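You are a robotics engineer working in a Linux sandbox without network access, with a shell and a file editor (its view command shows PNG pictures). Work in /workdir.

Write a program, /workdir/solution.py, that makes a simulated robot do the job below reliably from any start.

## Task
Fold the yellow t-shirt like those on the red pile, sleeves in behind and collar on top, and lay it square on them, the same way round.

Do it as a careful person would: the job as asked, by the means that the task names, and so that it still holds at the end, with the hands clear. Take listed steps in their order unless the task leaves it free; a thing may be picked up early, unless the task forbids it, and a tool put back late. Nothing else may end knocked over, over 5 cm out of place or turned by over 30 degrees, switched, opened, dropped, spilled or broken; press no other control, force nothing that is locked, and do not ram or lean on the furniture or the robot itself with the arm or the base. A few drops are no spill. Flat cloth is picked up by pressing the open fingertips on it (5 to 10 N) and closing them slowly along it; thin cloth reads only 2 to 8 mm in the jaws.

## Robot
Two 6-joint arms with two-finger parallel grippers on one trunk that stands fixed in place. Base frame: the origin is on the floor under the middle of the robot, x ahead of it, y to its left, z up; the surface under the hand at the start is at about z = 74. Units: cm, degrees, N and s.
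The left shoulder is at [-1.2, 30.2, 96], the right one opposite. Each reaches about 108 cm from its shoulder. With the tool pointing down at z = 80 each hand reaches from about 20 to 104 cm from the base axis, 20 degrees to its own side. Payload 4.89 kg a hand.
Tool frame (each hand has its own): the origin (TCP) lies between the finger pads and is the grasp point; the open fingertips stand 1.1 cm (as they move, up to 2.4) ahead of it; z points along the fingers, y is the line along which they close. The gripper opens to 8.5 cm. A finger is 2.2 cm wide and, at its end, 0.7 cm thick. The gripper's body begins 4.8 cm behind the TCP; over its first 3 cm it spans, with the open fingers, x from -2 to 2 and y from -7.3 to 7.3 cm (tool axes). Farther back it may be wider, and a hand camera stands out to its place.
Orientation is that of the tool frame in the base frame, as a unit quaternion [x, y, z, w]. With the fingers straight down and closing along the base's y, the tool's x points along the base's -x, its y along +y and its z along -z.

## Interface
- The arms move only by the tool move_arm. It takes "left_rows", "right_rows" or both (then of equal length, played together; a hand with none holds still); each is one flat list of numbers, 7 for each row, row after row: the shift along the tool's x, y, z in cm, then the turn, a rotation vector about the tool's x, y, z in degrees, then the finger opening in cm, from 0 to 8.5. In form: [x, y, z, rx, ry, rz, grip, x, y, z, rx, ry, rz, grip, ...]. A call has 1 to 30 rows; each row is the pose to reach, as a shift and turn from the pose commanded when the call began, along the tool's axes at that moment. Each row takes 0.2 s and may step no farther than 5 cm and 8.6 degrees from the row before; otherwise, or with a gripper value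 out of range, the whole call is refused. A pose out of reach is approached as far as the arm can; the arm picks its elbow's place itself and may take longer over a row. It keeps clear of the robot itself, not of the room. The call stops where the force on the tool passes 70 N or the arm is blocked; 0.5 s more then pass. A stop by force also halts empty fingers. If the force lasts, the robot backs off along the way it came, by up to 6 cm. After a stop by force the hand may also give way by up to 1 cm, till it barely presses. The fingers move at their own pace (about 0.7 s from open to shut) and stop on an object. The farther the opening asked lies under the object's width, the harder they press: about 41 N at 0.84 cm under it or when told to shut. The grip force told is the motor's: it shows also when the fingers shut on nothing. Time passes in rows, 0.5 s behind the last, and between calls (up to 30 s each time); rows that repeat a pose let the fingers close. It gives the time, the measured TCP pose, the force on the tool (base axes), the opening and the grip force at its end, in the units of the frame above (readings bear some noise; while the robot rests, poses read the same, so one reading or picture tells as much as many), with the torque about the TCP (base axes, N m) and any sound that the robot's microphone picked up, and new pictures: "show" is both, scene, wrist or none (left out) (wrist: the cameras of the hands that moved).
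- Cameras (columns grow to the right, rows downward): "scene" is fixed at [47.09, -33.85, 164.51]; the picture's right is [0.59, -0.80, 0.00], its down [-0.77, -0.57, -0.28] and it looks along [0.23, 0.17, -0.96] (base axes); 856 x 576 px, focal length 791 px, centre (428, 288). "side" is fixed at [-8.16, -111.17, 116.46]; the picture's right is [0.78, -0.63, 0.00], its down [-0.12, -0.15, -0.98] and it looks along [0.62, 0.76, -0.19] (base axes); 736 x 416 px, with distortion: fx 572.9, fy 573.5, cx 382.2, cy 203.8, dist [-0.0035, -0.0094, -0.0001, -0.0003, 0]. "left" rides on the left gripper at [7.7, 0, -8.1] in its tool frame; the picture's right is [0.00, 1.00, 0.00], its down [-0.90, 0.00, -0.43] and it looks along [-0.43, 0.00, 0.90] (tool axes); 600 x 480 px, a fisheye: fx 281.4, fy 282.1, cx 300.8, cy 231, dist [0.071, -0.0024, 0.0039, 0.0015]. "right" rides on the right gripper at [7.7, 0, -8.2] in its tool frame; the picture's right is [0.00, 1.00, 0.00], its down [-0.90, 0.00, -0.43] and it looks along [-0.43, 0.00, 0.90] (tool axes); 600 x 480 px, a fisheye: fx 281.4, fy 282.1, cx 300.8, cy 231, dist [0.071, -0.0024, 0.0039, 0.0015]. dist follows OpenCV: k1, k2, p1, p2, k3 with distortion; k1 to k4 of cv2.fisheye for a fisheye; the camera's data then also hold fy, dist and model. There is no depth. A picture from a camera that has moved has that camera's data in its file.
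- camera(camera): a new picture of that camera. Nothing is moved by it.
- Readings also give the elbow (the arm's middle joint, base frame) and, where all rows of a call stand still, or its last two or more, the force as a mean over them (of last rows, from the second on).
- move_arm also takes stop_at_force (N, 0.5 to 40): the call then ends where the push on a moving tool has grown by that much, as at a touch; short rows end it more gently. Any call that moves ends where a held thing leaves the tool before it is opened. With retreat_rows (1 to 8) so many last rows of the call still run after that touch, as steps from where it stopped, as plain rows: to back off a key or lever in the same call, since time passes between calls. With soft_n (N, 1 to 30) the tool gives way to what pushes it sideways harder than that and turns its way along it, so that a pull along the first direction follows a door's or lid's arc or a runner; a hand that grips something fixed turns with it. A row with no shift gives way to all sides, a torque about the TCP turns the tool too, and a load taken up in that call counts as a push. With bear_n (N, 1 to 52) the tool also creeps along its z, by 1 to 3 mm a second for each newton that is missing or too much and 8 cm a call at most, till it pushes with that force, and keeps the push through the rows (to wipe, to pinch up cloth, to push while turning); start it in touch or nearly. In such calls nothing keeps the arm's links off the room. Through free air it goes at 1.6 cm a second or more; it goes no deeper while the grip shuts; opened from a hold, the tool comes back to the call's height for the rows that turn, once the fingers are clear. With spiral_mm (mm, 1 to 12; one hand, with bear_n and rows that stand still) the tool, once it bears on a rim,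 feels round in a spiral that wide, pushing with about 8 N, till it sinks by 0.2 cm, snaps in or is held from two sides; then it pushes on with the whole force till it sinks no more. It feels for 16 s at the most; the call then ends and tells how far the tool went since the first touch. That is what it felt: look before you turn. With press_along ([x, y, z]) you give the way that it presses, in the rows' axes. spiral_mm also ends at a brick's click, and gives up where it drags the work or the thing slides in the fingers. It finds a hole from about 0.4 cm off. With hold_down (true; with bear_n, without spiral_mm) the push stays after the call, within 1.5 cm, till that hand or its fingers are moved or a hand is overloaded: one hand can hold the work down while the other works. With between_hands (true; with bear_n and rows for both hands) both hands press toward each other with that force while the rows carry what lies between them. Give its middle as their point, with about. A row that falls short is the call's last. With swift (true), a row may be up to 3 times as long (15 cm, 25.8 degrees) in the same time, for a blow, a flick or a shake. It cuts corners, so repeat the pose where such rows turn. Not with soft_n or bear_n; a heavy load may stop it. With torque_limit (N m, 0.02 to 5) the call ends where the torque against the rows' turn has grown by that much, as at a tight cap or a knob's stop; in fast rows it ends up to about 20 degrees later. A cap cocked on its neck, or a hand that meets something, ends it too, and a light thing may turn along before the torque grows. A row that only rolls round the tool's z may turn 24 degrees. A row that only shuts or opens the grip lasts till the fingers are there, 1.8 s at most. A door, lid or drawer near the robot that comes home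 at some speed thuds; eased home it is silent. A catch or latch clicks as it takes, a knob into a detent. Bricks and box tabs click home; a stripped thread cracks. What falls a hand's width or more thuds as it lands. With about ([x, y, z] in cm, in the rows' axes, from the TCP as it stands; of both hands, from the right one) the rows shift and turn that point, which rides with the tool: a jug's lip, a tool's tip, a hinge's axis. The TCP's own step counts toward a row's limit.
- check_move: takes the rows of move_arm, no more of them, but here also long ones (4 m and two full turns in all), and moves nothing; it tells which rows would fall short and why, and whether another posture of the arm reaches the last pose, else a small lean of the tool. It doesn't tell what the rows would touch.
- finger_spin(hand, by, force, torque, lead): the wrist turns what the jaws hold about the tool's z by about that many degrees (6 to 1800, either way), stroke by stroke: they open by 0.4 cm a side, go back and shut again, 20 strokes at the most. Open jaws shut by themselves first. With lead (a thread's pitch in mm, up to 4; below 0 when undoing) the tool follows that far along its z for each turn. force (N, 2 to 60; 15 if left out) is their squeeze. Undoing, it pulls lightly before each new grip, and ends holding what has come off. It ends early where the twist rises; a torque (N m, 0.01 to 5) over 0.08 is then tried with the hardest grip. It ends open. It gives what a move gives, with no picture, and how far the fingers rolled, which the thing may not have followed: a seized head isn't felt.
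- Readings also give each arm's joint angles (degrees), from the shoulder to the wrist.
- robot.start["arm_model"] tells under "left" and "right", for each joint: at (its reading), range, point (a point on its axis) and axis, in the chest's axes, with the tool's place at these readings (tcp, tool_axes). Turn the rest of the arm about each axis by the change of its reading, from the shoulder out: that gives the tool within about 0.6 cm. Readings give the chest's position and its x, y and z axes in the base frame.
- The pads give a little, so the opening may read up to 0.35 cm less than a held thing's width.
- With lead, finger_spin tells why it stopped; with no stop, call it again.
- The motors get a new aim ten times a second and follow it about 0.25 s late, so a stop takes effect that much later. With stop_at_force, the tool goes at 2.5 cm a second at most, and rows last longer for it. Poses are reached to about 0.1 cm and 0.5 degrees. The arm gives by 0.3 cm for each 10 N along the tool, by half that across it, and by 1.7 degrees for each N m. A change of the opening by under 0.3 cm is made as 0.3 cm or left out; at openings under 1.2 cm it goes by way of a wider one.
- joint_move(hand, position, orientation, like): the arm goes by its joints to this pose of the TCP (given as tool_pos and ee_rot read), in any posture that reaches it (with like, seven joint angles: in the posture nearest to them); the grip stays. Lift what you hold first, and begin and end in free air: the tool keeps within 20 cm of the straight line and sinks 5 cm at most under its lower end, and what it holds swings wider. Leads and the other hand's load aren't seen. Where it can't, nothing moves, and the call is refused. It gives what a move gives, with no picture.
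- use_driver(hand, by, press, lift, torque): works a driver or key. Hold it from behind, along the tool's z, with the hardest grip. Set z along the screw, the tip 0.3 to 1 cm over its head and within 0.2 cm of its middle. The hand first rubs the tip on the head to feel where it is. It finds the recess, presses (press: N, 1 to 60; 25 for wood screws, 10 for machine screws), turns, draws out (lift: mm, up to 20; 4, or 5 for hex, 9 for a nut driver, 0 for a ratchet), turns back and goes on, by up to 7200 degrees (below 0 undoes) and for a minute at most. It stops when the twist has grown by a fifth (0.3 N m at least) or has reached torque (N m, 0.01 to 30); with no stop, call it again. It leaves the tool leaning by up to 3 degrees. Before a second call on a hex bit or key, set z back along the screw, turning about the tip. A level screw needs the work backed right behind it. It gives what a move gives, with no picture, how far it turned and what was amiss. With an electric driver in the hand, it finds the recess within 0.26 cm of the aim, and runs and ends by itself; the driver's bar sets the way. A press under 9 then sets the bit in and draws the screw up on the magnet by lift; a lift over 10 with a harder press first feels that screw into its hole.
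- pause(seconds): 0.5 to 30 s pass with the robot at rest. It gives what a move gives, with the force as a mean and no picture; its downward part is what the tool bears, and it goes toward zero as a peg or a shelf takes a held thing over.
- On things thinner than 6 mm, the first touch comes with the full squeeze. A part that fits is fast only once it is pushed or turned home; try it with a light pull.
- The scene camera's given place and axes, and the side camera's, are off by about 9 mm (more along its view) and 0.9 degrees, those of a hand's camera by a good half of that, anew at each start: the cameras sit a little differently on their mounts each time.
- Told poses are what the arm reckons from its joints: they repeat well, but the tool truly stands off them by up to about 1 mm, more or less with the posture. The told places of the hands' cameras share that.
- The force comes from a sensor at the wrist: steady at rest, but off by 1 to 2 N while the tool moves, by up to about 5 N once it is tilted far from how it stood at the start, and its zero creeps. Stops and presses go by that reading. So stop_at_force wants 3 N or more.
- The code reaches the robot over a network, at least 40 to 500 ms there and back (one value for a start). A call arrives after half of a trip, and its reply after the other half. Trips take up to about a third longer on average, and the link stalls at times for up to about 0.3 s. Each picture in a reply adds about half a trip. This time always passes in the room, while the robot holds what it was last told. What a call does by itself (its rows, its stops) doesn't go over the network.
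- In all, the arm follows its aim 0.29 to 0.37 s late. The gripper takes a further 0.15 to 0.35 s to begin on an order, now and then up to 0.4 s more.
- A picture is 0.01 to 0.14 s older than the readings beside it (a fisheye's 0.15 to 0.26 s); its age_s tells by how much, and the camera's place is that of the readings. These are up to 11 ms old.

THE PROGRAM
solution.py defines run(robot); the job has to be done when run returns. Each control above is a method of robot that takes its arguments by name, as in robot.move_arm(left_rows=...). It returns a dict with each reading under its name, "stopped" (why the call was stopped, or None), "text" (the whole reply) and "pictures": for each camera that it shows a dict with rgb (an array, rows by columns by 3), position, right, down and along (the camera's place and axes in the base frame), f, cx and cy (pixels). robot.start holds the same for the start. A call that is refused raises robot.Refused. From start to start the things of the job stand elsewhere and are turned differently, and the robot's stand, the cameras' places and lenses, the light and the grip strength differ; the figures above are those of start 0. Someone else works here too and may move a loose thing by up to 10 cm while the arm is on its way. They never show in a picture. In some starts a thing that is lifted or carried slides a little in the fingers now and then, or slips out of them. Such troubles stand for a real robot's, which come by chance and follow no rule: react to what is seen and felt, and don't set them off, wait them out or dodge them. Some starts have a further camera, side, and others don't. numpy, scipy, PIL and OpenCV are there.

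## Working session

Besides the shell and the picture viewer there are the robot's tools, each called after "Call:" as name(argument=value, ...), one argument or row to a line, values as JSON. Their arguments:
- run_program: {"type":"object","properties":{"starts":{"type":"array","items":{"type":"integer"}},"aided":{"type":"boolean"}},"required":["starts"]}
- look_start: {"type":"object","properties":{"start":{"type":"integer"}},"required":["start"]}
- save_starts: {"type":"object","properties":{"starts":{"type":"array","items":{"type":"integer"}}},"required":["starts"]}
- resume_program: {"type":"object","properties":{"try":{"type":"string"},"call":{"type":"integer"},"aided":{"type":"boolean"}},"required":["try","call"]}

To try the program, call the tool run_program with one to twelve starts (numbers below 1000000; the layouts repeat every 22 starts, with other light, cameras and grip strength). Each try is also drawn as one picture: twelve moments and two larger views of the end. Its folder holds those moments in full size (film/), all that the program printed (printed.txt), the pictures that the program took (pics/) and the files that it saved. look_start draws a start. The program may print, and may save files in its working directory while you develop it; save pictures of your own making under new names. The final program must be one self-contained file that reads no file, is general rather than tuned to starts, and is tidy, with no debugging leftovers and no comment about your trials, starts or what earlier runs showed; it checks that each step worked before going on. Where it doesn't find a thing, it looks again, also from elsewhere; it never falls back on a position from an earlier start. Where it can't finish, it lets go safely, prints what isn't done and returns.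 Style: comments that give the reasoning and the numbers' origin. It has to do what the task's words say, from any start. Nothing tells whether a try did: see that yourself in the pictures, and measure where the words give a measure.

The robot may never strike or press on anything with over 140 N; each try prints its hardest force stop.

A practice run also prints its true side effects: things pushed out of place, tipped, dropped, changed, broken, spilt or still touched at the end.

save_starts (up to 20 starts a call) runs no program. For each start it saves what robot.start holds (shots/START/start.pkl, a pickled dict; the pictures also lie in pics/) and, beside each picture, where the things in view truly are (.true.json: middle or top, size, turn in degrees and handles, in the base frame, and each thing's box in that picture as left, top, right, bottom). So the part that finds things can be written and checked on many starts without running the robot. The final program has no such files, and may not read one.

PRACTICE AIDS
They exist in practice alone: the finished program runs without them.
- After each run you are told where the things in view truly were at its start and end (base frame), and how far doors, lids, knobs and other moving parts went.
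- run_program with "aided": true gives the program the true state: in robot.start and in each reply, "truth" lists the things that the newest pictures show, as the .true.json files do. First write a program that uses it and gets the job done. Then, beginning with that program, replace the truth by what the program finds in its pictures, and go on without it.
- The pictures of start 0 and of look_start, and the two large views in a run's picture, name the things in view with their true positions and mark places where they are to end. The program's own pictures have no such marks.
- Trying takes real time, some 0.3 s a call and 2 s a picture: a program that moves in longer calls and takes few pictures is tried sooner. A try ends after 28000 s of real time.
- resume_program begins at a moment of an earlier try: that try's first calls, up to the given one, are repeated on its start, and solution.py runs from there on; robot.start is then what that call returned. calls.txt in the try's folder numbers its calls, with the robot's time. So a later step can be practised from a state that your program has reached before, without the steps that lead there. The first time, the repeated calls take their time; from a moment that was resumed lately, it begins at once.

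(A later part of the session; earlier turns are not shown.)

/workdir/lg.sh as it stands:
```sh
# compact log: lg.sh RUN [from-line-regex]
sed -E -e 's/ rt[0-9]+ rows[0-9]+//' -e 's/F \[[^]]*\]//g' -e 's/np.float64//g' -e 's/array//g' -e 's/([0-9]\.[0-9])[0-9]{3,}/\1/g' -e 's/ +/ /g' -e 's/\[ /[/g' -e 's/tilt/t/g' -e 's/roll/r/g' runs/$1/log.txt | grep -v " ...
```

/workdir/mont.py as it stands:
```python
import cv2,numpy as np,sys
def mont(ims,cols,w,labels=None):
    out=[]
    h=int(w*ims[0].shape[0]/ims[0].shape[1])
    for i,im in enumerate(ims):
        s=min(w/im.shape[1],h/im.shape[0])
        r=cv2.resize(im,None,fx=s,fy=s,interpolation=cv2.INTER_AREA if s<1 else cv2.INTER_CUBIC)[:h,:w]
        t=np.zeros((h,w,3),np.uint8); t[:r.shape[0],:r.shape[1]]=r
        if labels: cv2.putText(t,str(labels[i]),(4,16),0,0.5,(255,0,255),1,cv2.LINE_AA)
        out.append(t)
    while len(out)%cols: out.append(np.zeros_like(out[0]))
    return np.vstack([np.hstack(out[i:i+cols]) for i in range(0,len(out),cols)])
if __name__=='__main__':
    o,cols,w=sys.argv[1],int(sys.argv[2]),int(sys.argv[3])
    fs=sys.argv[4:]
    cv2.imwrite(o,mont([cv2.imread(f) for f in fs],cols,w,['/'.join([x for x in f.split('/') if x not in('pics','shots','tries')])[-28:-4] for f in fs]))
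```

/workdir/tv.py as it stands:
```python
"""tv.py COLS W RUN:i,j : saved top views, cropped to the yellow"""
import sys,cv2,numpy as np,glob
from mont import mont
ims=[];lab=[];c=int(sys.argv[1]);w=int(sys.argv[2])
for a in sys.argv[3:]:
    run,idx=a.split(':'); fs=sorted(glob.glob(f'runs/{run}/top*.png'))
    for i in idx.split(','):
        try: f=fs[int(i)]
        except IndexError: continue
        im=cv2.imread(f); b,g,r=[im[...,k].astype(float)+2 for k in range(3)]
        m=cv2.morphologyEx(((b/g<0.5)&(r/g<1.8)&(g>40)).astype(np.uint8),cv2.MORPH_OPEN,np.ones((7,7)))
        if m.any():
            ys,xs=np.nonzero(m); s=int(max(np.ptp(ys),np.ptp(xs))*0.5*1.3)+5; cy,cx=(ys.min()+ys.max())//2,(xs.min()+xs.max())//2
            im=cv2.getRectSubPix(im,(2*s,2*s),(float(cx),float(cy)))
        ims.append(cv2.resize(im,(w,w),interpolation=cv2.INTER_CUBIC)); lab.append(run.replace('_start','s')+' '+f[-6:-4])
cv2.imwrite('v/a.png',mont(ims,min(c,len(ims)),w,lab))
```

```bash
cd /workdir && cat src/e_spread.py src/f_fold.py
```

```text
# ---------------------------------------------------------------- spreading

class Spreader(Hands):
    """Turns a heap into a shirt that lies flat on its face, hem toward the robot.

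    Hung from any point, the shirt's lowest point is a corner. Hung from a cuff,
    that is the far hem corner; hung from both, it is the other cuff, which
    shares a side seam with that hem corner. Held by this pair the shirt hangs
    flat, and is laid down like a tablecloth.
    """

    DIAGONAL = norm(Layout.CUFF + Layout.HEM)
    # The ways of the hem corner and the cuff in laying the shirt down, 35.5 cm apart, which leaves
    # the seam just slack. They begin as high as the shirt hangs and end by the wall, so the far side
    # is dragged straight over the last 5 cm. Drawing back toward the robot unfolds the collar.
    LAYING = [((44, 12, 49), (50, 46.5, 57)), ((50, 14, 47), (60, 48, 54)), ((47, 13, 35), (53, 47.5, 42)),
              ((36, 10.5, 21), (38, 45.5, 27)), ((24, 8, 9), (22, 43, 12)), ((17, 7, 4), (12, 42, 5)),
              ((12.5, 6, 2.5), (5.2, 41, 2.5))]

    def spread(self):
        """Returns the layout, once the shirt lies smooth and face down."""
        for laid in range(8):
            view = self.look()
            layout = Layout(view)
            log("layout", layout.origin, angle_of(layout.axis), layout.top_misfit, layout.misfits, layout.sleeves, layout.face_up, view.area(view.shirt()))  # DEV
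            # A smooth shirt fits its pattern to about 1 cm. The far side may be rumpled: folding draws it out.
            smooth = layout.top_misfit < 1.35 + 0.05 * laid and layout.fits(-1, 2.8) and layout.fits(1, 4.0)
            # Taking the far side turns the shirt over; by the wall the hands must lean, and pinch less neatly.
            sides = [side for side in (1, -1) if self.can_take(layout, side)]
            if len(sides) == 2 and smooth and not layout.face_up and layout.axis[1] > 0.97:
                return layout
            if sides:
                self.pinch_side(layout, sides[0])
            else:
                self.take_from_heap(view)
            self.lay_out()
        raise Trouble("the shirt wouldn't lie flat")

    def can_take(self, layout, side):
        """Whether two thirds of the shirt lie open, with a side's two corners a seam apart and within reach."""
        if layout.area < 1130 or layout.sleeves[side] < 19 or layout.edge(side, 4, 4) < 8:
            return False
        hem, cuff = layout.place(list(layout.holds(side).values()))
        return 0.5 < hem[1] < 17 and 29 < norm(cuff - hem) < 41

    def pinch_side(self, layout, side, opening=Hands.PINCH):
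        spots = {h: layout.place(spot) for h, spot in layout.holds(side).items()}
        spots["left"] += layout.axis * max(0.0, 1.8 - spots["left"][1])   # the fingers must land on the table
        for xy in spots.values():
            xy += side * left_of(layout.axis) * max(0.0, self.CLEAR - self.pile.beyond(xy))
        spots = {h: (xy, self.front_for(h, xy, layout.axis, either=False)) for h, xy in spots.items()}
        self.pinch(opening, **spots)
        return spots

    def take_from_heap(self, view):
        """Ends with a hem corner in the left hand and the cuff of the same side in the right."""
        tip = self.lowest_tip(view)
        for _ in range(4):
            self.pick(tip)
            tip, length = self.trail()
            if length < self.DIAGONAL - 7:
                # That wasn't a corner, but the trailing one is.
                self.run(self.go(right=self.pose("right", (42, 40), 6), left=self.parked(), ease=2))
                self.release("right")
                continue
            spot = tip.place - 1.1 * tip.out
            self.pinch(left=(spot, self.front_for("left", spot, heading(np.clip(angle_of(-tip.out), 65, 115)), False)))
            tip, along = self.third_corner(length)
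            if along < length / 2:
                # Closing across the cuff's edge, and turning back from there, leaves the sleeve untwisted.
                self.pinch(right=(tip.place - 1.6 * tip.out, heading(angle_of(tip.out) + 55)))
                return
            # The cuff hung nearer the right hand, which so had the hem: begin again from this cuff.
            self.run(self.go(left=self.pose("left", (18, 6), 4)))
            self.release("left")
        raise Trouble("no two corners of the shirt were found")

    def free_tips(self, view):
        """Tips where the hand has room beside the wall, the table's edge and the pile."""
        return [t for t in find_tips(view.outline(view.shirt()))
                if t.place[0] > 7 and t.place[1] > 2 and self.pile.beyond(t.place) > self.CLEAR]

    def lowest_tip(self, view):
        """The heap's likeliest corner: the sharpest of those that lie flat, as a fold's open end does not."""
        ring = view.outline(view.shirt())
        middle = np.maximum(ring.mean(0), (20, 8))
        pictures = []
        for aside in (-8, 8):
            self.look_at(middle + (aside, 3), np.clip(1.2 * np.ptp(ring[:, 1]), 26, 50))
            pictures.append(self.rig.picture("right"))
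        near = TopView(pictures[1], middle - 40, middle + 40, 0.0, 8.0)
        show(near)  # DEV
        tips = sorted(self.free_tips(near), key=lambda t: -t.turn)[:5]
        if not tips:
            raise Trouble("the shirt shows no corner")
        places = np.array([triangulate(pictures[1], pictures[0], tip.place) for tip in tips])
        log("tips", [(p, round(t.turn)) for t, p in zip(tips, places)])  # DEV
        # A corner turns by about 90 degrees; a centimetre of height counts as much as 20 of them.
        best = np.argmax([min(t.turn, 95) - 20 * max(0.0, z - np.percentile(places[:, 2], 25)) for t, z in zip(tips, places[:, 2])])
        return Tip(places[best, :2], tips[best].out, tips[best].turn)

    def pick(self, tip):
        """Pinch a tip with the right hand, after a last close look in case the shirt has moved."""
        front = self.front_for("right", tip.place, tip.out)
        self.look_at(tip.place + 2 * tip.out + 2 * front, 16, front, left=self.parked())
        tip = self.close_tip("right", tip)
        spot = tip.place - 1.1 * tip.out
        self.pinch(right=(spot, self.front_for("right", spot, front, either=False)))

    def trail(self):
        """Hang the shirt from the right hand and draw it out; returns the trailing corner and its distance."""
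        here = self.tips("right")[:2]
        # The corner ends within the left hand's reach, and the shirt passes to the left of the pile.
        start, way = np.array([24.0, 3.5]), heading(60)
        middle = np.array([32.0, 18.0])   # should the shirt slip, it falls well inside the table
        high = self.DIAGONAL + 8
        self.run(self.go(right=[self.pose("right", here, 12, self.front("right")),
                                self.pose("right", (here + middle) / 2, 40, heading(150)),
                                self.pose("right", middle, high - 3, heading(150)),
                                self.pose("right", start, high, heading(150))], ease=6))
        # The hand goes aside faster than down, so the lower end trails from its first touch and can't bunch up.
        self.run(self.go(right=[self.pose("right", start + 3 * way, high - 6, heading(150)),
                                self.pose("right", start + 21 * way, 43, heading(150)),
                                self.pose("right", start + 42 * way, 26, heading(120)),
                                self.pose("right", start + (self.DIAGONAL + 4) * way, 15)],
                         left=[self.parked(), self.parked(), self.pose("left", start + (7, -12), 28),
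                               self.pose("left", start + (6, 2), 24)], ease=3).wait(1), look=True)
        view = self.view("left", start + 15 * way, 28)
        ring = view.outline(view.shirt())
        tip = min(find_tips(ring), key=lambda t: t.place @ way)
        length = norm(self.tips("right") - at(tip.place, 0))
        log("trail", tip.place, tip.out, tip.turn, length)  # DEV
        return tip, length

    def third_corner(self, length):
        """Hang the shirt from its diagonal and lay it toward the wall, the lowest corner trailing.

        The right hand lets go. Returns that corner, and how far along the diagonal it hung.
        """
        way = heading(80)

        def both(x, z):
            left = np.array([x, 1.0])
            return self.poses(left=(left, z), right=(left + (length - 1) * way, z, heading(100)))

        self.run(self.go(**through(both(34, 22), both(37, 42)), ease=4).wait(1))
        self.run(self.go(**through(both(31, 32), both(16, 14)), ease=3).grip(right=OPEN))
        self.look_at((44, 26), 34)
        view = self.view("right")
        tip = min(find_tips(view.outline(view.shirt())), key=lambda t: t.place @ left_of(way))
        along = (tip.place - self.tips("left")[:2]) @ way
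        log("third", tip.place, tip.out, tip.turn, along)  # DEV
        return tip, along

    def lay_out(self):
        """Hang the shirt from the held side, and lay it down toward the wall."""
        middle = (self.tips("left")[0] + self.LAYING[0][0][0]) / 2
        lifted = self.poses(left=((middle, 7), 28), right=((middle + 6, 38), 34, heading(60)))
        steps = [self.poses(left=(hem[:2], hem[2]), right=(cuff[:2], cuff[2], heading(95))) for hem, cuff in self.LAYING]
        self.run(self.go(**through(lifted, *steps[:2]), ease=5).wait(2))
        self.run(self.go(**through(*steps[2:]), ease=3))
        self.release("left", "right")


# ---------------------------------------------------------------- folding and stacking

class Folder(Spreader):
    """Folds the sides in and the hem up, then turns the packet over on to the pile."""

    OVERHANG = 7.3   # of the fold, past the table's edge; any more would hang straight down
    NIP = 3.0        # a fold bears little weight, and a smaller pleat leaves less of a lump
    NEAT = 2.5       # the task's allowance in size and place
    axis = heading(90)   # from the hem to the collar, as last seen

    def half_widths(self):
        """At the hem, which ends underneath and must stay hidden, and at the cuff, which must cross the middle."""
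        return {"left": self.pile.width / 2 - 0.9, "right": self.pile.width / 2 - 0.3}

    def fold_right(self):
        layout = self.spread()
        # Drawn 8 cm from the wall, the other side can be pinched with upright hands.
        room = self.pile.beyond(layout.place(np.linspace(Layout.HEM, Layout.HALF[5], 12))).min()
        self.fold_side(layout, 1, self.half_widths(), np.clip(room - 3, 2, 8))

    def fold_left(self):
        layout = Layout(self.look(), (-1,))
        halves = self.half_widths()
        right = {"left": layout.edge(1, 4), "right": layout.edge(1, Layout.CUFF[1])}
        log("layout", layout.origin, angle_of(layout.axis), layout.misfits, layout.sleeves, right, halves)  # DEV
        error = right["right"] - halves["right"]
        if not layout.fits(-1, 3.5) or abs(error) > 3.2:
            raise Spoilt("the first side isn't folded straight")
        # Half of the first fold's error goes into the width, and half into the collar's place.
        self.fold_side(layout, -1, {h: 2 * halves[h] - right[h] + error / 2 for h in halves})

    def fold_side(self, layout, side, halves, draw=0.0):
        """Carry the hem corner and the cuff over the fold's line in low arcs, after drawing them outward."""
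        spots = self.pinch_side(layout, side, self.NIP)
        (hem, hem_front), (cuff, cuff_front) = spots.values()
        out, steps = -side * left_of(layout.axis), []
        if draw > 0:
            def drawn(hem, share, z):
                """Raised cloth sags, and so draws the shirt by a quarter of its height more."""
                return self.poses(left=(hem + out * (share * draw - z / 4), z, hem_front),
                                  right=(cuff + out * (share * draw - z / 8 - 1.3), z / 2 + 5.2, cuff_front))

            # Wherever a rumple had left the hem corner, it goes where the pattern has it.
            proper = layout.place(Layout.HEM + Layout.INSIDE)
            steps = [drawn(hem, 0, 4), drawn((hem + proper) / 2, 0.6, 6), drawn(proper, 1, 1.5), drawn(proper, 1, 1.5)]
            spots["left"] = proper, hem_front
            halves = dict(halves, left=halves["left"] - 0.7)   # the hem stretches, and follows less far
        # The pinch gathers a little of the way.
        # With a radius under 2.2 cm the hem's narrow flap wouldn't turn over.
        radius = {h: max(2.2, (xy - layout.origin) @ out - halves[h] - 0.4) for h, (xy, _) in spots.items()}
        # A taut side seam would drag the armpit over too far, and a slack one would leave the waist wide.
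        # It lies right with the pinches 33 cm apart, less what jaws that close aslant have gathered from it.
        apart = (cuff - spots["left"][0]) @ layout.axis + abs(hem_front @ out) + abs(cuff_front @ out)
        drop = {"left": 0.0, "right": np.clip(apart - 33, -0.5, 5)}
        log("fold", spots, radius, drop, draw)  # DEV

        def swung(a):
            return self.poses(**{h: (xy + out * (draw - radius[h] * (1 - math.cos(a))) - layout.axis * drop[h] * math.sin(a / 2),
                                     min(0.9 * radius[h] + 0.5, 7) * math.sin(a) + 1.3 * a / math.pi, front)
                                 for h, (xy, front) in spots.items()})

        steps += [swung(a) for a in np.radians(range(60 if steps else 30, 181, 30))]
        self.run(self.go(**through(*steps), speed=18, ease=2))
        self.release("left", "right", sweep=-4.5 * out, right=1.3)

    def fold_half(self):
        """Draw the strip toward the robot by its hem, and fold that up over the table's edge."""
        view = self.look()
        strip = Box(view.outline(view.shirt()), heading(90))
        axis = self.axis = strip.axis
        log("strip", strip.centre, angle_of(axis), strip.width, strip.length, strip.beyond(strip.ring).max(), strip.beyond(strip.ring).min())  # DEV
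        show(view, [], [strip.corners()])  # DEV
        if (abs(strip.width - self.pile.width) > self.NEAT + 0.7 or abs(strip.length - Layout.COLLAR[1]) > 4
                or strip.beyond(strip.ring).max() > 3 or axis[1] < 0.93):
            raise Spoilt("the sides aren't folded to the pile's width")
        spots = {}
        for hand, side in (("left", -1), ("right", 1)):
            inward = side * left_of(axis)
            corner = strip.ring[np.argmax(strip.ring @ (-inward - axis))]
            # The near finger lands just outside the hem, as a stub left hanging would curl under.
            spots[hand] = (corner + 2.0 * inward + max(1.2, self.NIP / 2 + 0.8 - corner[1]) * axis, inward)
        self.pinch(self.NIP, **spots)
        collar, length = strip.point(0, 1), self.pile.length + 1.5
        # Where the collar has to stop, and where the fold then comes to lie.
        stop = collar - axis * (collar[1] / axis[1] - length + self.OVERHANG)
        fold = stop - length * axis
        # From the fold to each pinch, less the 1 cm that the pinch gathers and the fold's roundness.
        flap = {h: (collar - xy) @ axis - length - 2.7 for h, (xy, _) in spots.items()}
        log("half", spots, stop, flap)  # DEV

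        def both(share, extra, z):
            return self.poses(**{h: (xy + axis * ((fold - xy) @ axis + share * flap[h] + extra), z, front)
                                 for h, (xy, front) in spots.items()})

        # The hem is drawn high, or the strip's own weight would pull it off the table.
        # From 20 cm up it sags in a chain's curve that is 10 cm longer than it is wide.
        start = (spots["left"][0] - fold) @ axis
        self.run(self.go(**through(both(0, start - 2, 6), both(0, start - 9, 14), both(-1, 6.6, 20)), speed=18, ease=3))
        self.run(self.go(**through(both(0, -3, 23), both(0.35, 0, 21.5), both(0.7, 0, 14), both(0.92, 0, 7), both(1, 0, 3)),
                         speed=20, ease=2))
        self.release("left", "right", sweep=3 * axis)

    def jaws(self, xy, z, axis, tilt, front):
        """The right hand leaning along an axis with one finger above the other; less, if the arm has no room."""
        def leaned(t):
            return self.arms["right"].pose(at(xy, z) - TIP * leaning(t, axis), leaning(t, axis), front)

        return self.first_with_room("right", map(leaned, np.arange(tilt, -30, -2)))

    def stack(self):
        """Clamp the packet's overhanging fold, hang it, turn it round, and lay it on the pile collar first."""
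        self.run(self.go(left=self.pose("left", (30, -48), 34), right=self.pose("right", (45, 15), 30), grip=OPEN, ease=2))
        self.measure_pile(self.pile.centre)
        view = self.look_for_packet()
        packet = Box(view.outline(view.shirt()), self.axis)
        # The strip showed its direction better. More than 5 degrees aslant, the arm would meet the robot's body.
        axis = heading(np.clip((2 * angle_of(self.axis) + angle_of(packet.axis)) / 3, 85, 95))
        side = left_of(axis)
        edge = near_edge(view, packet.centre[0])
        # Shut this far in, the jaws hold the sleeves too; without them the hanging packet rolls up.
        spot = packet.centre + axis * (edge + 0.5 - packet.centre[1]) / axis[1]
        depth, hang = (spot - packet.point(0, -1)) @ axis, (packet.point(0, 1) - spot) @ axis
        log("packet", packet.centre, angle_of(axis), packet.width, packet.length, packet.beyond(packet.ring).max(), "edge", edge, depth, hang)  # DEV
        show(view, [spot], [packet.corners()])  # DEV
        if abs(packet.width - self.pile.width) > self.NEAT + 0.7 or abs(hang + self.OVERHANG - 1 - self.pile.length) > 3 or depth < 2:
            raise Spoilt("the packet isn't folded to the pile's size")

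        # The overhang droops 4 cm. The open lower fingertip, 2.5 cm behind and 3.7 cm under the shut ones' place,
        # passes beneath it to 0.9 cm from the table, and swings it up and out.
        before, *scoop = (self.jaws(spot + x * axis, z, axis, 73, side) for x, z in ((-7, -2), (1.1, -0.9), (0, 2.7)))
        self.run(self.go(right=[self.jaws(spot - 12 * axis, 20, axis, 35, side), before], ease=2)
                 .go(right=scoop[0], speed=12).wait(1).go(right=scoop[1], speed=10).wait(1))
        self.run(self.rig.plan().grip(right=0.0), look=True)
        if not self.holds("right"):
            self.run(self.go(right=before, grip=OPEN))
            raise Trouble("the jaws missed the packet")
        self.run(self.go(right=[self.jaws(spot + 0.8 * hang * (1 - math.cos(a)) * axis, (hang + 5) * math.sin(a), axis, tilt, side)
                                for a, tilt in zip(np.radians([20, 45, 70, 90]), (62, 42, 18, 0))], speed=18, ease=3))
        self.lay_on_pile(hang)

    def look_for_packet(self):
        self.look_at((26, 10), 36)
        view = self.view("right", (30, 10), (34, 26), 1.5, 8.0)
        return view

    def lay_on_pile(self, hang):
        pile, top = self.pile, self.pile_top

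        def above(run, z, tilt):
            """`run` is the way still to go toward the robot."""
            return self.jaws(pile.centre + pile.axis * (pile.length / 2 - 0.4 - hang + run), top + z, pile.axis, tilt, -left_of(pile.axis))

        hover = above(hang + 3, hang + 4, 0)
        halfway = self.pose("right", (self.tips("right")[:2] + hover[:2]) / 2, top + hang + 5)
        self.run(self.go(right=[halfway, hover], ease=6).wait(2), look=True)
        before = pile.centre
        pile.follow(self.view("right", pile.centre, 28, top - 1, 4.0))
        if norm(pile.centre - before) > 0:
            self.run(self.go(right=above(hang + 3, hang + 4, 0), ease=6).wait(1))
        # Leaning the hand by over 50 degrees would bring its knuckles down on the pile.
        path = [above(run * (hang + 3), 1.5 + z * hang, tilt)
                for run, z, tilt in ((0.82, 0.84, 10), (0.55, 0.62, 26), (0.27, 0.33, 42), (0, 0, 50))]
        self.run(self.go(right=path, speed=14, ease=2))
        depth = pile.length + 1 - hang
        self.run(self.rig.plan().grip(right=3.0).go(right=[above(-depth - 1, 4, 44), above(-depth - 3, 12, 20)], speed=12))

    def inspect(self):
        pile = self.pile
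        self.look_at(pile.centre + (0, 6), self.pile_top + 26)
        view = self.view("right", pile.centre, 24, self.pile_top + 1.2, 10.0)
        # Closing by 1 cm takes in the print's letters, which reach the fold's edge.
        shirt = Box(view.outline(closed(view.shirt(), view.scale)), pile.axis)
        show(view, [], [pile.corners(), shirt.corners()])  # DEV
        edges = np.array([pile.beyond(shirt.point(*side)) for side in ((-1, 0), (1, 0), (0, -1), (0, 1))])
        log("final", edges, shirt.width - pile.width, shirt.length - pile.length, angle_of(shirt.axis) - angle_of(pile.axis))  # DEV
        print("final", edges, round(shirt.width - pile.width, 1), round(shirt.length - pile.length, 1))  # DEV

    def do_job(self):
        """Each step first looks whether the one before it worked; after a mishap it is tried again."""
        steps = [self.fold_right, self.fold_left, self.fold_half, self.stack, self.inspect]
        done = 0
        for _ in range(TRIES):
            try:
                for step in steps[done:]:
                    step()
                    done += 1
                return
            except Lost:
                raise
            except Trouble as trouble:
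                print("again:", trouble)
                log("TROUBLE", trouble)  # DEV
                done = 0 if isinstance(trouble, Spoilt) else done
                self.let_go()
        raise Lost("too many steps went wrong")
```

```bash
cd /workdir && cat devhooks.py exp_full.py mk.sh; python3 tv.py 6 280 042_start67:-7,-6,-5,-4,-3,-1 042_start70:-7,-6,-5,-4,-3,-1 042_start49:-7,-6,-5,-4,-3,-1 042_start50:-7,-6,-5,-4,-3,-1
```

```text
import os, time, re, pickle
_F=[]; _init=Hands.__init__
def _i(self,robot): _init(self,robot); _F.append(self)
Hands.__init__=_i
_t0=time.time(); _log=open('log.txt','a'); _n=[0]
np.set_printoptions(precision=1,suppress=True,linewidth=200)
START=int((re.search(r'start(\d+)',os.getcwd()) or [0,0])[1])
def log(*a): print(*a,file=_log,flush=True)
def note(rig,stopped,plan):
    o=['t%.1f rt%d rows%d'%(rig.now['time_s'],time.time()-_t0,sum(len(l['left']) for l in plan.legs))]
    for h in rig.arms:
        z=rig.axes(h)[:,2]
        o+=[h[0],rig.tcp(h)+TIP*z,'tilt%d roll%d w%.2f'%(math.degrees(math.acos(min(1,-z[2]))),rig.pose(h)[6],rig.width(h)),'F',rig.force(h)]
    log(*o,stopped or '')
    for h in plan.used:
        if norm(plan.state[h][:3]-rig.tcp(h))>1: log('   SHORT',h,plan.state[h][:3],rig.tcp(h),' | '.join(l for l in rig.now['text'].split('\n') if not re.match(r'(time_s|left_|right_|chest|truth)',l))[:400])
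    extra=[l for l in rig.now['text'].split('\n') if not re.match(r'(time_s|left|right|chest|truth)',l)]
    if extra and not stopped: log('   TEXT',' | '.join(extra)[:300])
    for t in rig.now.get('truth') or []:
        if 'yellow' in t['name']: log('   truth',*((np.array(t['own_corners']+[t['neck']])-rig.origin)@rig.frame),t['lies_open'],t['top_z'])
    if _F and rig.origin[2]:
        np.savez('frame.npz',o=rig.origin,f=rig.frame)
        f=_F[0]; pickle.dump(dict(o=rig.origin,f=rig.frame,shift=rig.camera_shift,top=f.pile_top,pile=f.pile and f.pile.__dict__),open('state.pkl','wb'))
def show(view,marks=(),lines=()):
    im=view.rgb.copy(); im[~view.seen]=im[~view.seen]//2
    for x in range(-10,110,10):
        for y in range(-10,70,10): cv2.circle(im,tuple(view.cells((x,y)).astype(int)),1,(255,255,255),-1)
    for m in marks: cv2.circle(im,tuple(view.cells(m).astype(int)),3,(255,0,255),1)
    for l in lines: cv2.polylines(im,[view.cells(l).astype(np.int32)],True,(0,0,255),1)
    _n[0]+=1; cv2.imwrite('top%02d.png'%_n[0],im[::-1,:,::-1])

def resumed(robot,run):
    f=Folder(robot); z=pickle.load(open(f'/workdir/runs/{run}/state.pkl','rb')); f.rig.set_frame(z['o'],z['f']); f.rig.camera_shift=z['shift']; f.pile_top=z['top']
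    f.pile=Box.__new__(Box); f.pile.__dict__.update(z['pile']); return f
RUN=int((re.search(r'/(\d+)_',os.getcwd()) or [0,0])[1])
TRIES=3
def run(robot):
    f=Folder(robot)
    try:
        f.survey(); f.do_job()
    except Trouble as t:
        print('gave up',t); log('GAVE UP',t)
cat src/*.py devhooks.py ${1:-exp.py} > solution.py; python3 -m py_compile solution.py; date
```

View /workdir/v/a.png

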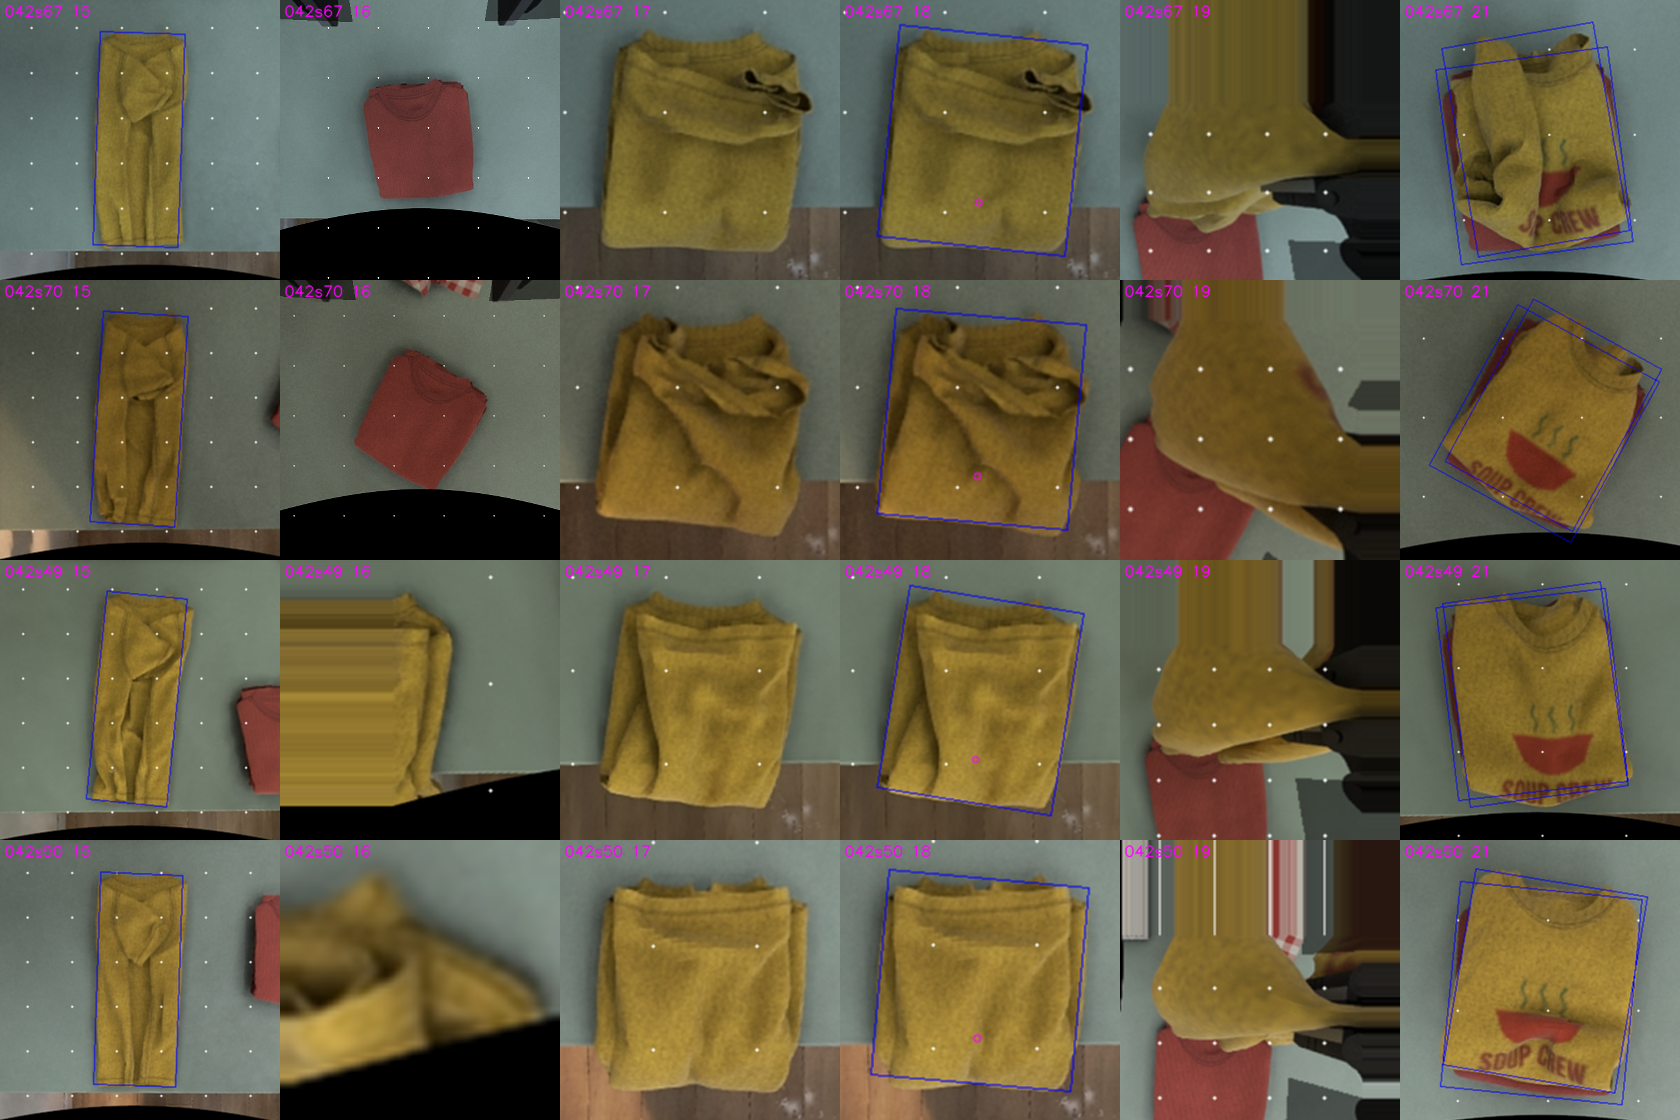

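```bash
cd /workdir && for s in 67 70 49 50; do echo == $s; sh lg.sh 042_start$s 220 | grep -v '^t[0-9]'; done
```

```text
== 67
 SHORT right [53.2 39.8 -0.6] [53.2 39.8 2.4] right joints allow a turn about the tool's z of: [160.0, -190.0] | stopped in row 10 (right hand): the force on the tool changed by as much as was asked; the commanded pose n
table [81.6 1.5 74. ] camera [0.6 0.1] [([78.9, 17.7]), ([77.7, 17.5])]
 SHORT right [78.3 17.6 3.4] [78.4 17.5 6.2] right joints allow a turn about the tool's z of: [180.0, -160.0] | stopped in row 12 (right hand): the force on the tool changed by as much as was asked; the commanded pose no
height -0.0 [78.3 17.7] [78.3 17.6]
pile 3.8 [78.3 17.6] 97.3 20.2 23.0
layout [13.2 -14.3] 56.5 5.7 {-1: (29.0), 1: (28.9)} {-1: (10.4), 1: (13.4)} False 343.92
tips [(([49.2, 16.4, 2.7]), 99), (([21.1, 16.6, 0.5]), 90), (([38.3, 3.9, 0.6]), 81), (([33.6, 27.6, 0.3]), 71), (([43.1, 7.2, 1.5]), 63)]
trail [28.6 9.3] [-0.6 -0.8] 86.3 53.7
third [38.1 12.4] [0.7 -0.8] 74.3 15.1
layout [26.9 2.7] 88.5 0.7 {-1: (1.7), 1: (2.2)} {-1: (25.6), 1: (25.3)} False 1610.52
fold {'left': (([41.7, 4.1]), ([0., 1.])), 'right': (([51.7, 35.9]), ([0., 1.]))} {'left': (5.8), 'right': (13.6)} {'left': 0.0, 'right': (-0.5)} 8.0
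layout [34.1 1.9] 88.7 {-1: (0.4)} {-1: (25.6)} {'left': (9.6), 'right': (9.9)} {'left': (9.2), 'right': (9.8)}
fold {'left': (([19. , 3.9]), ([0., 1.])), 'right': (([10.6, 38.2]), ([0., 1.]))} {'left': (5.7), 'right': (14.0)} {'left': 0.0, 'right': (1.1)} 0.0
strip [33.8 25.4] 88.0 18.8 47.1 0.8 -1.8
half {'left': (([27.9, 2.7]), ([1., -0.])), 'right': (([41.3, 3.9]), ([-1., 0.]))} [33.6 17.2] {'left': (19.1), 'right': (17.5)}
pile 3.8 [78.3 17.6] 97.4 20.2 22.9
packet [33.8 7.3] 86.6 18.8 21.2 0.8 edge 0.6 4.4 16.8
follow [397.3 370.6 371.2 365.8] [0.2 0. ]
final [-1.5 -0.8 -1. 2.7] -2.3 1.7 2.5
== 70
 SHORT right [52.4 44.4 -0.6] [52.4 44.4 2.4] right joints allow a turn about the tool's z of: [160.0, -190.0] | stopped in row 10 (right hand): the force on the tool changed by as much as was asked; the commanded pose n
table [81.9 1.6 74. ] camera [0.6 -0.4] [([76. , 28.8]), ([74.8, 29.7])]
 SHORT right [75.4 29.3 3.4] [75.4 29.3 6.5] right joints allow a turn about the tool's z of: [180.0, -170.0] | stopped in row 10 (right hand): the force on the tool changed by as much as was asked; the commanded pose no
height 0.3 [75.2 29.2] [75.4 29.2]
pile 4.0 [75.2 29.2] 61.2 20.4 23.1
layout [27.7 -13. ] 76.4 4.1 {-1: (26.6), 1: (30.0)} {-1: (13.5), 1: (9.4)} False 352.6
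tips [(([45.7, 30.4, 3.1]), 98), (([21. , 16.9, 0.9]), 88), (([42.3, 14.1, 1.2]), 83), (([44.8, 19.3, 1.8]), 63), (([26.5, 32.1, 1. ]), 60)]
trail [27.4 8.9] [-0.7 -0.7] 84.5 54.4
third [37.4 12.4] [0.6 -0.8] 74.6 14.9
layout [26.6 2.5] 88.0 0.7 {-1: (2.1), 1: (2.9)} {-1: (24.5), 1: (25.0)} False 1578.2
fold {'left': (([41.5, 3.7]), ([0., 1.])), 'right': (([51.4, 36.9]), ([0., 1.]))} {'left': (5.7), 'right': (13.2)} {'left': 0.0, 'right': (0.5)} 8.0
layout [34. 1.8] 87.0 {-1: (0.9)} {-1: (24.8)} {'left': (9.0), 'right': (9.1)} {'left': (9.3), 'right': (9.9)}
fold {'left': (([19.9, 4.4]), ([0.1, 1. ])), 'right': (([12.4, 39.8]), ([0.1, 1. ]))} {'left': (4.5), 'right': (12.7)} {'left': 0.0, 'right': (1.9)} 0.0
strip [33.9 25.3] 86.3 19.0 47.3 0.5 -1.9
half {'left': (([28.3, 3.8]), ([1. , -0.1])), 'right': (([39.9, 2.6]), ([-1. , 0.1]))} [33.4 17.3] {'left': (18.1), 'right': (18.6)}
pile 4.0 [75.2 29.3] 61.2 20.4 23.1
packet [32.5 6.9] 85.8 19.0 20.6 0.6 edge 0.7 4.6 15.9
follow [395. 372.1 370.9 369.3] [0.2 -0.2]
final [-1.5 -0.6 -1.3 1.6] -2.0 0.2 -0.0
== 49
 SHORT right [49.4 41.8 -0.6] [49.5 41.8 2.4] right joints allow a turn about the tool's z of: [150.0, -190.0] | stopped in row 10 (right hand): the force on the tool changed by as much as was asked; the commanded pose n
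table [82.5 1.5 74. ] camera [0.4 -0.2] [([69. , 16.6]), ([68.3, 17. ])]
 SHORT right [68.7 16.8 3.4] [68.7 16.8 6.1] right joints allow a turn about the tool's z of: [170.0, -180.0] | stopped in row 13 (right hand): the force on the tool changed by as much as was asked; the commanded pose no
height 0.3 [68.7 16.8] [68.9 16.8]
pile 3.6 [68.7 16.9] 96.5 20.3 23.0
layout [51.4 -10.8] 122.4 3.7 {-1: (28.0), 1: (27.9)} {-1: (11.0), 1: (10.0)} False 341.04
tips [(([44.6, 18.2, 2.1]), 99), (([17.4, 25.5, 0.7]), 89), (([31. , 8.8, 0.3]), 79), (([32.1, 33.2, 0.1]), 76), (([36.3, 10.9, 0.9]), 64)]
trail [27.6 8.6] [-0.7 -0.7] 77.0 54.7
third [39.1 14. ] [0.7 -0.7] 76.6 16.7
layout [26.5 2.8] 87.5 0.6 {-1: (2.3), 1: (3.3)} {-1: (25.6), 1: (25.2)} False 1568.92
fold {'left': (([41.4, 3.8]), ([0., 1.])), 'right': (([51.8, 35. ]), ([0., 1.]))} {'left': (5.8), 'right': (13.6)} {'left': 0.0, 'right': (-0.5)} 8.0
layout [33.5 2.1] 85.5 {-1: (0.8)} {-1: (26.1)} {'left': (9.4), 'right': (8.7)} {'left': (9.2), 'right': (9.8)}
fold {'left': (([18.5, 5.9]), ([-0.1, 1. ])), 'right': (([11.6, 39.2]), ([0.1, 1. ]))} {'left': (6.3), 'right': (13.9)} {'left': 0.0, 'right': (-0.1)} 0.0
strip [35.5 25.5] 84.3 18.0 46.7 1.3 -1.9
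half {'left': (([27.9, 4.5]), ([1. , -0.1])), 'right': (([40.3, 3.2]), ([-1. , 0.1]))} [34.7 17.2] {'left': (17.7), 'right': (17.8)}
pile 3.6 [68.8 16.9] 96.5 20.3 23.0
packet [33.7 6.9] 85.0 18.8 21.9 0.3 edge 0.1 4.6 17.2
follow [394. 366.8 366. 364. ] [0. -0.2]
final [-1.1 -0.2 0.8 0.7] -1.3 1.4 1.1
== 50
 SHORT right [38.8 45.2 -0.6] [38.8 45.2 2.5] right joints allow a turn about the tool's z of: [150.0, -200.0] | stopped in row 10 (right hand): the force on the tool changed by as much as was asked; the commanded pose n
table [81.8 1.3 74.1] camera [0.4 0.2] [([69.7, 32.2]), ([68.8, 31.8])]
 SHORT right [69.2 32. 3.4] [69.3 32. 6.4] right joints allow a turn about the tool's z of: [170.0, -170.0] | stopped in row 10 (right hand): the force on the tool changed by as much as was asked; the commanded pose now 
height -0.9 [69.5 31.9] [69.1 32. ]
pile 4.0 [69.2 31.9] 84.2 20.1 22.8
layout [18.4 -16.5] 64.9 4.7 {-1: (28.9), 1: (29.4)} {-1: (10.7), 1: (12.7)} False 344.32
tips [(([48.6, 19.8, 3. ]), 99), (([21. , 15.3, 0.3]), 91), (([40.5, 5.9, 1.2]), 81), (([31.1, 28. , 0.3]), 67), (([44.2, 9.8, 1.7]), 62)]
trail [28.1 8.6] [-0.5 -0.9] 82.0 54.5
third [36.3 14.4] [0.6 -0.8] 72.8 16.4
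layout [27.4 3.6] 88.0 0.7 {-1: (1.0), 1: (0.4)} {-1: (26.4), 1: (25.6)} False 1717.4
fold {'left': (([42.3, 4.9]), ([0., 1.])), 'right': (([52.8, 36.8]), ([0., 1.]))} {'left': (5.9), 'right': (14.0)} {'left': 0.0, 'right': (-0.5)} 8.0
layout [34.7 2.9] 88.4 {-1: (0.6)} {-1: (25.8)} {'left': (9.3), 'right': (9.4)} {'left': (9.1), 'right': (9.7)}
fold {'left': (([19.2, 4.8]), ([0., 1.])), 'right': (([11.3, 38.2]), ([0., 1.]))} {'left': (6.3), 'right': (14.0)} {'left': 0.0, 'right': (0.1)} 0.0
strip [35. 26.2] 88.0 18.4 47.5 0.7 -1.4
half {'left': (([28.1, 3.7]), ([1., -0.])), 'right': (([40.7, 3.7]), ([-1., 0.]))} [34.6 17. ] {'left': (19.3), 'right': (18.9)}
pile 4.0 [69.2 31.9] 84.2 20.1 22.8
packet [34.5 6.6] 87.0 19.3 19.7 1.0 edge 0.5 4.2 15.4
follow [414.8 388.4 387.6 384.2] [0. -0.2]
final [-0.8 -0.2 -1.8 1. ] -0.8 -0.8 -3.6
```

```bash
cd /workdir && for s in 67 70 49 50; do echo == $s; sh lg.sh 042_start$s 160 | tail -32 | grep '^t[0-9]'; done
```

```text
== 67
t122.5 l [42. 6.4 0.2] t0 r1 w0.32 r [51.5 36. 0.3] t0 r-18 w0.40 
t127.0 l [38.2 4. 0.8] t0 r-1 w0.29 r [32.4 36.9 0.7] t0 r-32 w0.32 
t130.7 l [32.7 4.2 8.6] t0 r-5 w2.48 r [27.1 37. 8.6] t0 r-36 w2.52 
t134.0 l [36.1 -26. 26. ] t0 r-2 w8.47 r [35. 26. 50.] t0 r-34 w8.52 
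t143.9 l [19.1 4. 0.2] t0 r-14 w0.43 r [10.8 38.2 0.5] t18 r-45 w0.32 
t147.4 l [30.6 3.6 0.8] t0 r-6 w0.40 r [38.6 36.4 0.8] t0 r-28 w0.32 
t150.3 l [36. 3.5 8.6] t0 r-2 w2.48 r [44. 36.3 8.7] t0 r-24 w2.52 
t153.6 l [36. -26. 26.] t0 r-2 w8.52 r [35.1 26. 50. ] t0 r-34 w8.52 
t163.6 l [27.7 2.9 0.4] t0 r-98 w0.48 r [41.1 4. 0.4] t9 r48 w0.48 
t166.9 l [27.1 -19.8 19.4] t0 r-102 w0.40 r [40.6 -18.5 19.7] t8 r23 w0.24 
t170.8 l [28.3 12.1 3.2] t8 r-98 w0.40 r [41.6 9.9 3.1] t9 r53 w0.24 
t173.1 l [28.5 15.7 11.5] t17 r-97 w2.52 r [41.6 13.5 11.3] t6 r54 w2.56 
t177.6 l [29.8 -48.1 33.8] t0 r-15 w8.47 r [45. 15. 30.] t0 r-32 w8.52 
t180.4 l [29.8 -48. 33.9] t0 r-15 w8.47 r [78.2 23.6 27.8] t0 r9 w8.52 
t184.5 l [29.7 -48.1 33.9] t0 r-15 w8.47 r [26. 10.1 36. ] t0 r-49 w8.52 
t191.4 l [29.8 -48.1 33.9] t0 r-15 w8.47 r [33.4 1.2 2.7] t72 r29 w8.52 
t194.3 l [29.7 -48. 33.9] t0 r-15 w8.47 r [33.3 1.2 2.7] t72 r30 w0.84 
t198.1 l [29.7 -48. 33.9] t0 r-15 w8.47 r [34.1 14.5 21.8] t0 r45 w0.79 
t205.0 l [29.8 -48. 33.9] t0 r-15 w8.47 r [76.5 31.5 24.6] t0 r-76 w0.79 
t208.7 l [29.7 -48. 33.9] t0 r-15 w8.47 r [79. 12. 5.4] t12 r-64 w0.79 
t212.2 l [29.8 -48.1 33.9] t0 r-15 w8.47 r [80.4 1.7 15.7] t10 r-64 w3.00 
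t215.9 l [29.8 -48. 33.9] t0 r-15 w8.47 r [78.2 23.7 29.9] t0 r9 w8.52 
== 70
t113.3 l [42. 7.4 0.1] t0 r0 w0.24 r [51.2 37. 0.2] t0 r-19 w0.32 
t117.7 l [38.1 3.8 0.9] t0 r-2 w0.24 r [32.9 37. 0.7] t0 r-33 w0.32 
t120.3 l [32.6 4. 8.7] t0 r-6 w2.52 r [27.5 37.2 8.6] t0 r-36 w2.52 
t123.5 l [36. -26. 26.1] t0 r-3 w8.52 r [34.8 25.9 50. ] t0 r-34 w8.52 
t133.6 l [19.9 4.6 0.3] t0 r-15 w0.40 r [12.6 40. 0.5] t18 r-45 w0.36 
t137.0 l [28.9 3.9 1. ] t0 r-9 w0.36 r [37.7 36.5 0.8] t0 r-30 w0.32 
t139.8 l [34.3 3.7 8.9] t0 r-5 w2.48 r [43.2 36.3 8.7] t0 r-27 w2.52 
t143.0 l [35.9 -26. 25.9] t0 r-3 w8.52 r [35.1 25.9 50.1] t0 r-34 w8.52 
t150.4 l [28.3 4. 0.4] t0 r-100 w0.36 r [39.8 2.8 0.5] t12 r44 w0.24 
t153.6 l [26.9 -18.5 19.6] t0 r-104 w0.32 r [38.5 -19.8 19.9] t11 r19 w0.20 
t157.5 l [28.8 11.1 3. ] t5 r-100 w0.32 r [40.3 10.8 3.3] t12 r51 w0.20 
t159.7 l [29. 14.7 11.4] t17 r-99 w2.52 r [40.6 14.5 11.4] t8 r53 w2.52 
t164.0 l [30.3 -48.1 33.8] t0 r-14 w8.52 r [45. 15. 30.] t0 r-32 w8.52 
t167.0 l [30.3 -48. 33.8] t0 r-14 w8.52 r [75.2 35.2 28. ] t0 r4 w8.52 
t170.9 l [30.3 -48.1 33.8] t0 r-14 w8.52 r [26. 9.9 35.9] t0 r-49 w8.52 
t177.5 l [30.3 -48. 33.8] t0 r-14 w8.52 r [32.1 1.2 2.7] t72 r26 w8.52 
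t180.6 l [30.3 -48. 33.8] t0 r-14 w8.52 r [32.1 1.2 2.7] t72 r26 w0.84 
t184.3 l [30.3 -48. 33.8] t0 r-14 w8.52 r [32.9 14. 21. ] t0 r43 w0.80 
t192.9 l [30.3 -48. 33.8] t0 r-14 w8.52 r [82. 41.7 24.1] t0 r-108 w0.80 
t196.5 l [30.3 -48. 33.8] t0 r-14 w8.52 r [72.8 24.9 5.6] t49 r-121 w0.76 
t199.5 l [30.3 -48. 33.8] t0 r-14 w8.52 r [67.6 15.3 16. ] t20 r-131 w2.96 
t204.2 l [30.3 -48. 33.8] t0 r-14 w8.52 r [75.3 35.2 29.9] t0 r4 w8.52 
== 49
t117.0 l [42.1 7.6 0.2] t3 r0 w0.36 r [51.5 35.1 0.2] t0 r-20 w0.36 
t121.5 l [37.8 3.9 0.8] t0 r-3 w0.36 r [32.7 36.3 0.7] t0 r-34 w0.36 
t124.3 l [32.4 4.1 8.7] t0 r-7 w2.49 r [27.4 36.5 8.6] t0 r-37 w2.44 
t127.6 l [36. -26.1 25.9] t0 r-3 w8.51 r [35.2 26.1 50. ] t0 r-34 w8.51 
t137.6 l [18.6 6.1 0.4] t9 r-8 w0.39 r [11.6 39.1 0.7] t21 r-49 w0.28 
t141.2 l [31.2 4.9 0.9] t0 r0 w0.39 r [39.4 37.3 0.7] t0 r-31 w0.28 
t144.9 l [36.6 4.5 8.8] t0 r3 w2.52 r [44.8 36.9 8.5] t0 r-27 w2.49 
t148.2 l [36. -26. 26.] t0 r-4 w8.51 r [34.9 26. 49.9] t0 r-35 w8.51 
t155.4 l [27.8 4.7 0.4] t0 r-103 w0.39 r [40.2 3.4 0.5] t12 r42 w0.25 
t158.6 l [25.7 -17.8 19.5] t0 r-108 w0.39 r [38.2 -19. 19.8] t12 r17 w0.25 
t162.5 l [28.5 10.9 3.1] t5 r-102 w0.39 r [41. 9.8 3.3] t11 r46 w0.25 
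t164.9 l [28.8 14.6 11.4] t17 r-102 w2.49 r [41.3 13.4 11.4] t8 r51 w2.52 
t169.0 l [30.2 -48.1 33.8] t0 r-16 w8.51 r [45.1 15. 29.9] t0 r-32 w8.51 
t171.4 l [30.2 -48.1 33.8] t0 r-16 w8.51 r [68.7 22.9 27.7] t0 r-3 w8.51 
t175.1 l [30.2 -48.1 33.8] t0 r-16 w8.51 r [25.9 10.1 36. ] t0 r-50 w8.51 
t181.8 l [30.2 -48.1 33.8] t0 r-16 w8.51 r [33.2 0.8 2.7] t73 r24 w8.51 
t184.0 l [30.2 -48.1 33.8] t0 r-16 w8.51 r [33.2 0.8 2.6] t73 r24 w0.73 
t187.8 l [30.2 -48.1 33.8] t0 r-16 w8.51 r [34.4 14.4 22.2] t0 r43 w0.67 
t194.4 l [30.2 -48.1 33.8] t0 r-16 w8.51 r [67.1 30.9 24.9] t0 r-88 w0.64 
t198.1 l [30.2 -48.1 33.8] t0 r-16 w8.51 r [69.4 11. 5.5] t17 r-86 w0.64 
t202.0 l [30.2 -48.1 33.8] t0 r-16 w8.51 r [70.6 1. 15.5] t4 r-86 w3.05 
t205.4 l [30.2 -48.1 33.8] t0 r-16 w8.51 r [68.7 23. 29.6] t0 r-3 w8.48 
== 50
t119.5 l [42. 5.3 0.2] t0 r0 w0.40 r [52.6 37. 0.3] t0 r-18 w0.33 
t123.8 l [38.5 4.9 0.8] t0 r-2 w0.36 r [32.8 37.9 0.8] t0 r-33 w0.33 
t127.4 l [33.1 5.1 8.8] t0 r-5 w2.48 r [27.4 38.1 8.6] t0 r-36 w2.51 
t130.4 l [35.9 -26. 26. ] t0 r-3 w8.51 r [35.2 26. 50. ] t0 r-34 w8.51 
t140.1 l [19.2 4.8 0.2] t0 r-14 w0.26 r [11. 38.3 0.5] t15 r-46 w0.26 
t143.5 l [31.8 4.3 0.7] t0 r-6 w0.26 r [39.3 37.3 1. ] t0 r-27 w0.26 
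t146.2 l [37.3 4.2 8.6] t0 r-2 w2.48 r [44.7 37.2 8.9] t0 r-24 w2.48 
t149.3 l [35.9 -25.9 26. ] t0 r-3 w8.51 r [35. 26. 50.] t0 r-34 w8.51 
t159.1 l [28.1 3.9 0.4] t0 r-99 w0.49 r [40.9 3.9 0.4] t12 r48 w0.49 
t162.2 l [27.3 -19.9 19.5] t0 r-102 w0.49 r [39.9 -19.7 20.1] t11 r21 w0.43 
t166.1 l [28.4 12.2 3.1] t8 r-98 w0.49 r [40.8 11.4 3.2] t11 r53 w0.43 
t168.6 l [28.5 15.7 11.4] t17 r-98 w2.48 r [40.9 15. 11.4] t8 r55 w2.57 
t173.5 l [30. -47.9 33.9] t0 r-15 w8.51 r [45. 15. 30.] t0 r-32 w8.48 
t176.2 l [30. -47.9 33.9] t0 r-15 w8.51 r [69.2 38. 27.9] t0 r-1 w8.48 
t179.9 l [30. -48. 33.9] t0 r-15 w8.51 r [26. 9.8 35.9] t0 r-49 w8.48 
t186.6 l [30. -47.9 33.9] t0 r-15 w8.51 r [34.3 1.2 2.7] t73 r31 w8.51 
t188.5 l [30. -47.9 33.9] t0 r-15 w8.51 r [34.3 1.2 2.6] t73 r30 w0.82 
t192.0 l [30. -47.9 33.9] t0 r-15 w8.51 r [34.8 13.3 20.6] t0 r45 w0.79 
t199.8 l [30. -47.9 33.9] t0 r-15 w8.51 r [70.6 45.9 23.5] t0 r-96 w0.79 
t203.2 l [30. -47.9 33.9] t0 r-15 w8.51 r [68.8 27.4 5.7] t49 r-99 w0.76 
t206.1 l [30. -47.9 33.9] t0 r-15 w8.51 r [67.7 16.2 16. ] t20 r-102 w2.97 
t209.8 l [30. -47.9 33.9] t0 r-15 w8.51 r [69.1 38. 29.8] t0 r-1 w8.51 
```

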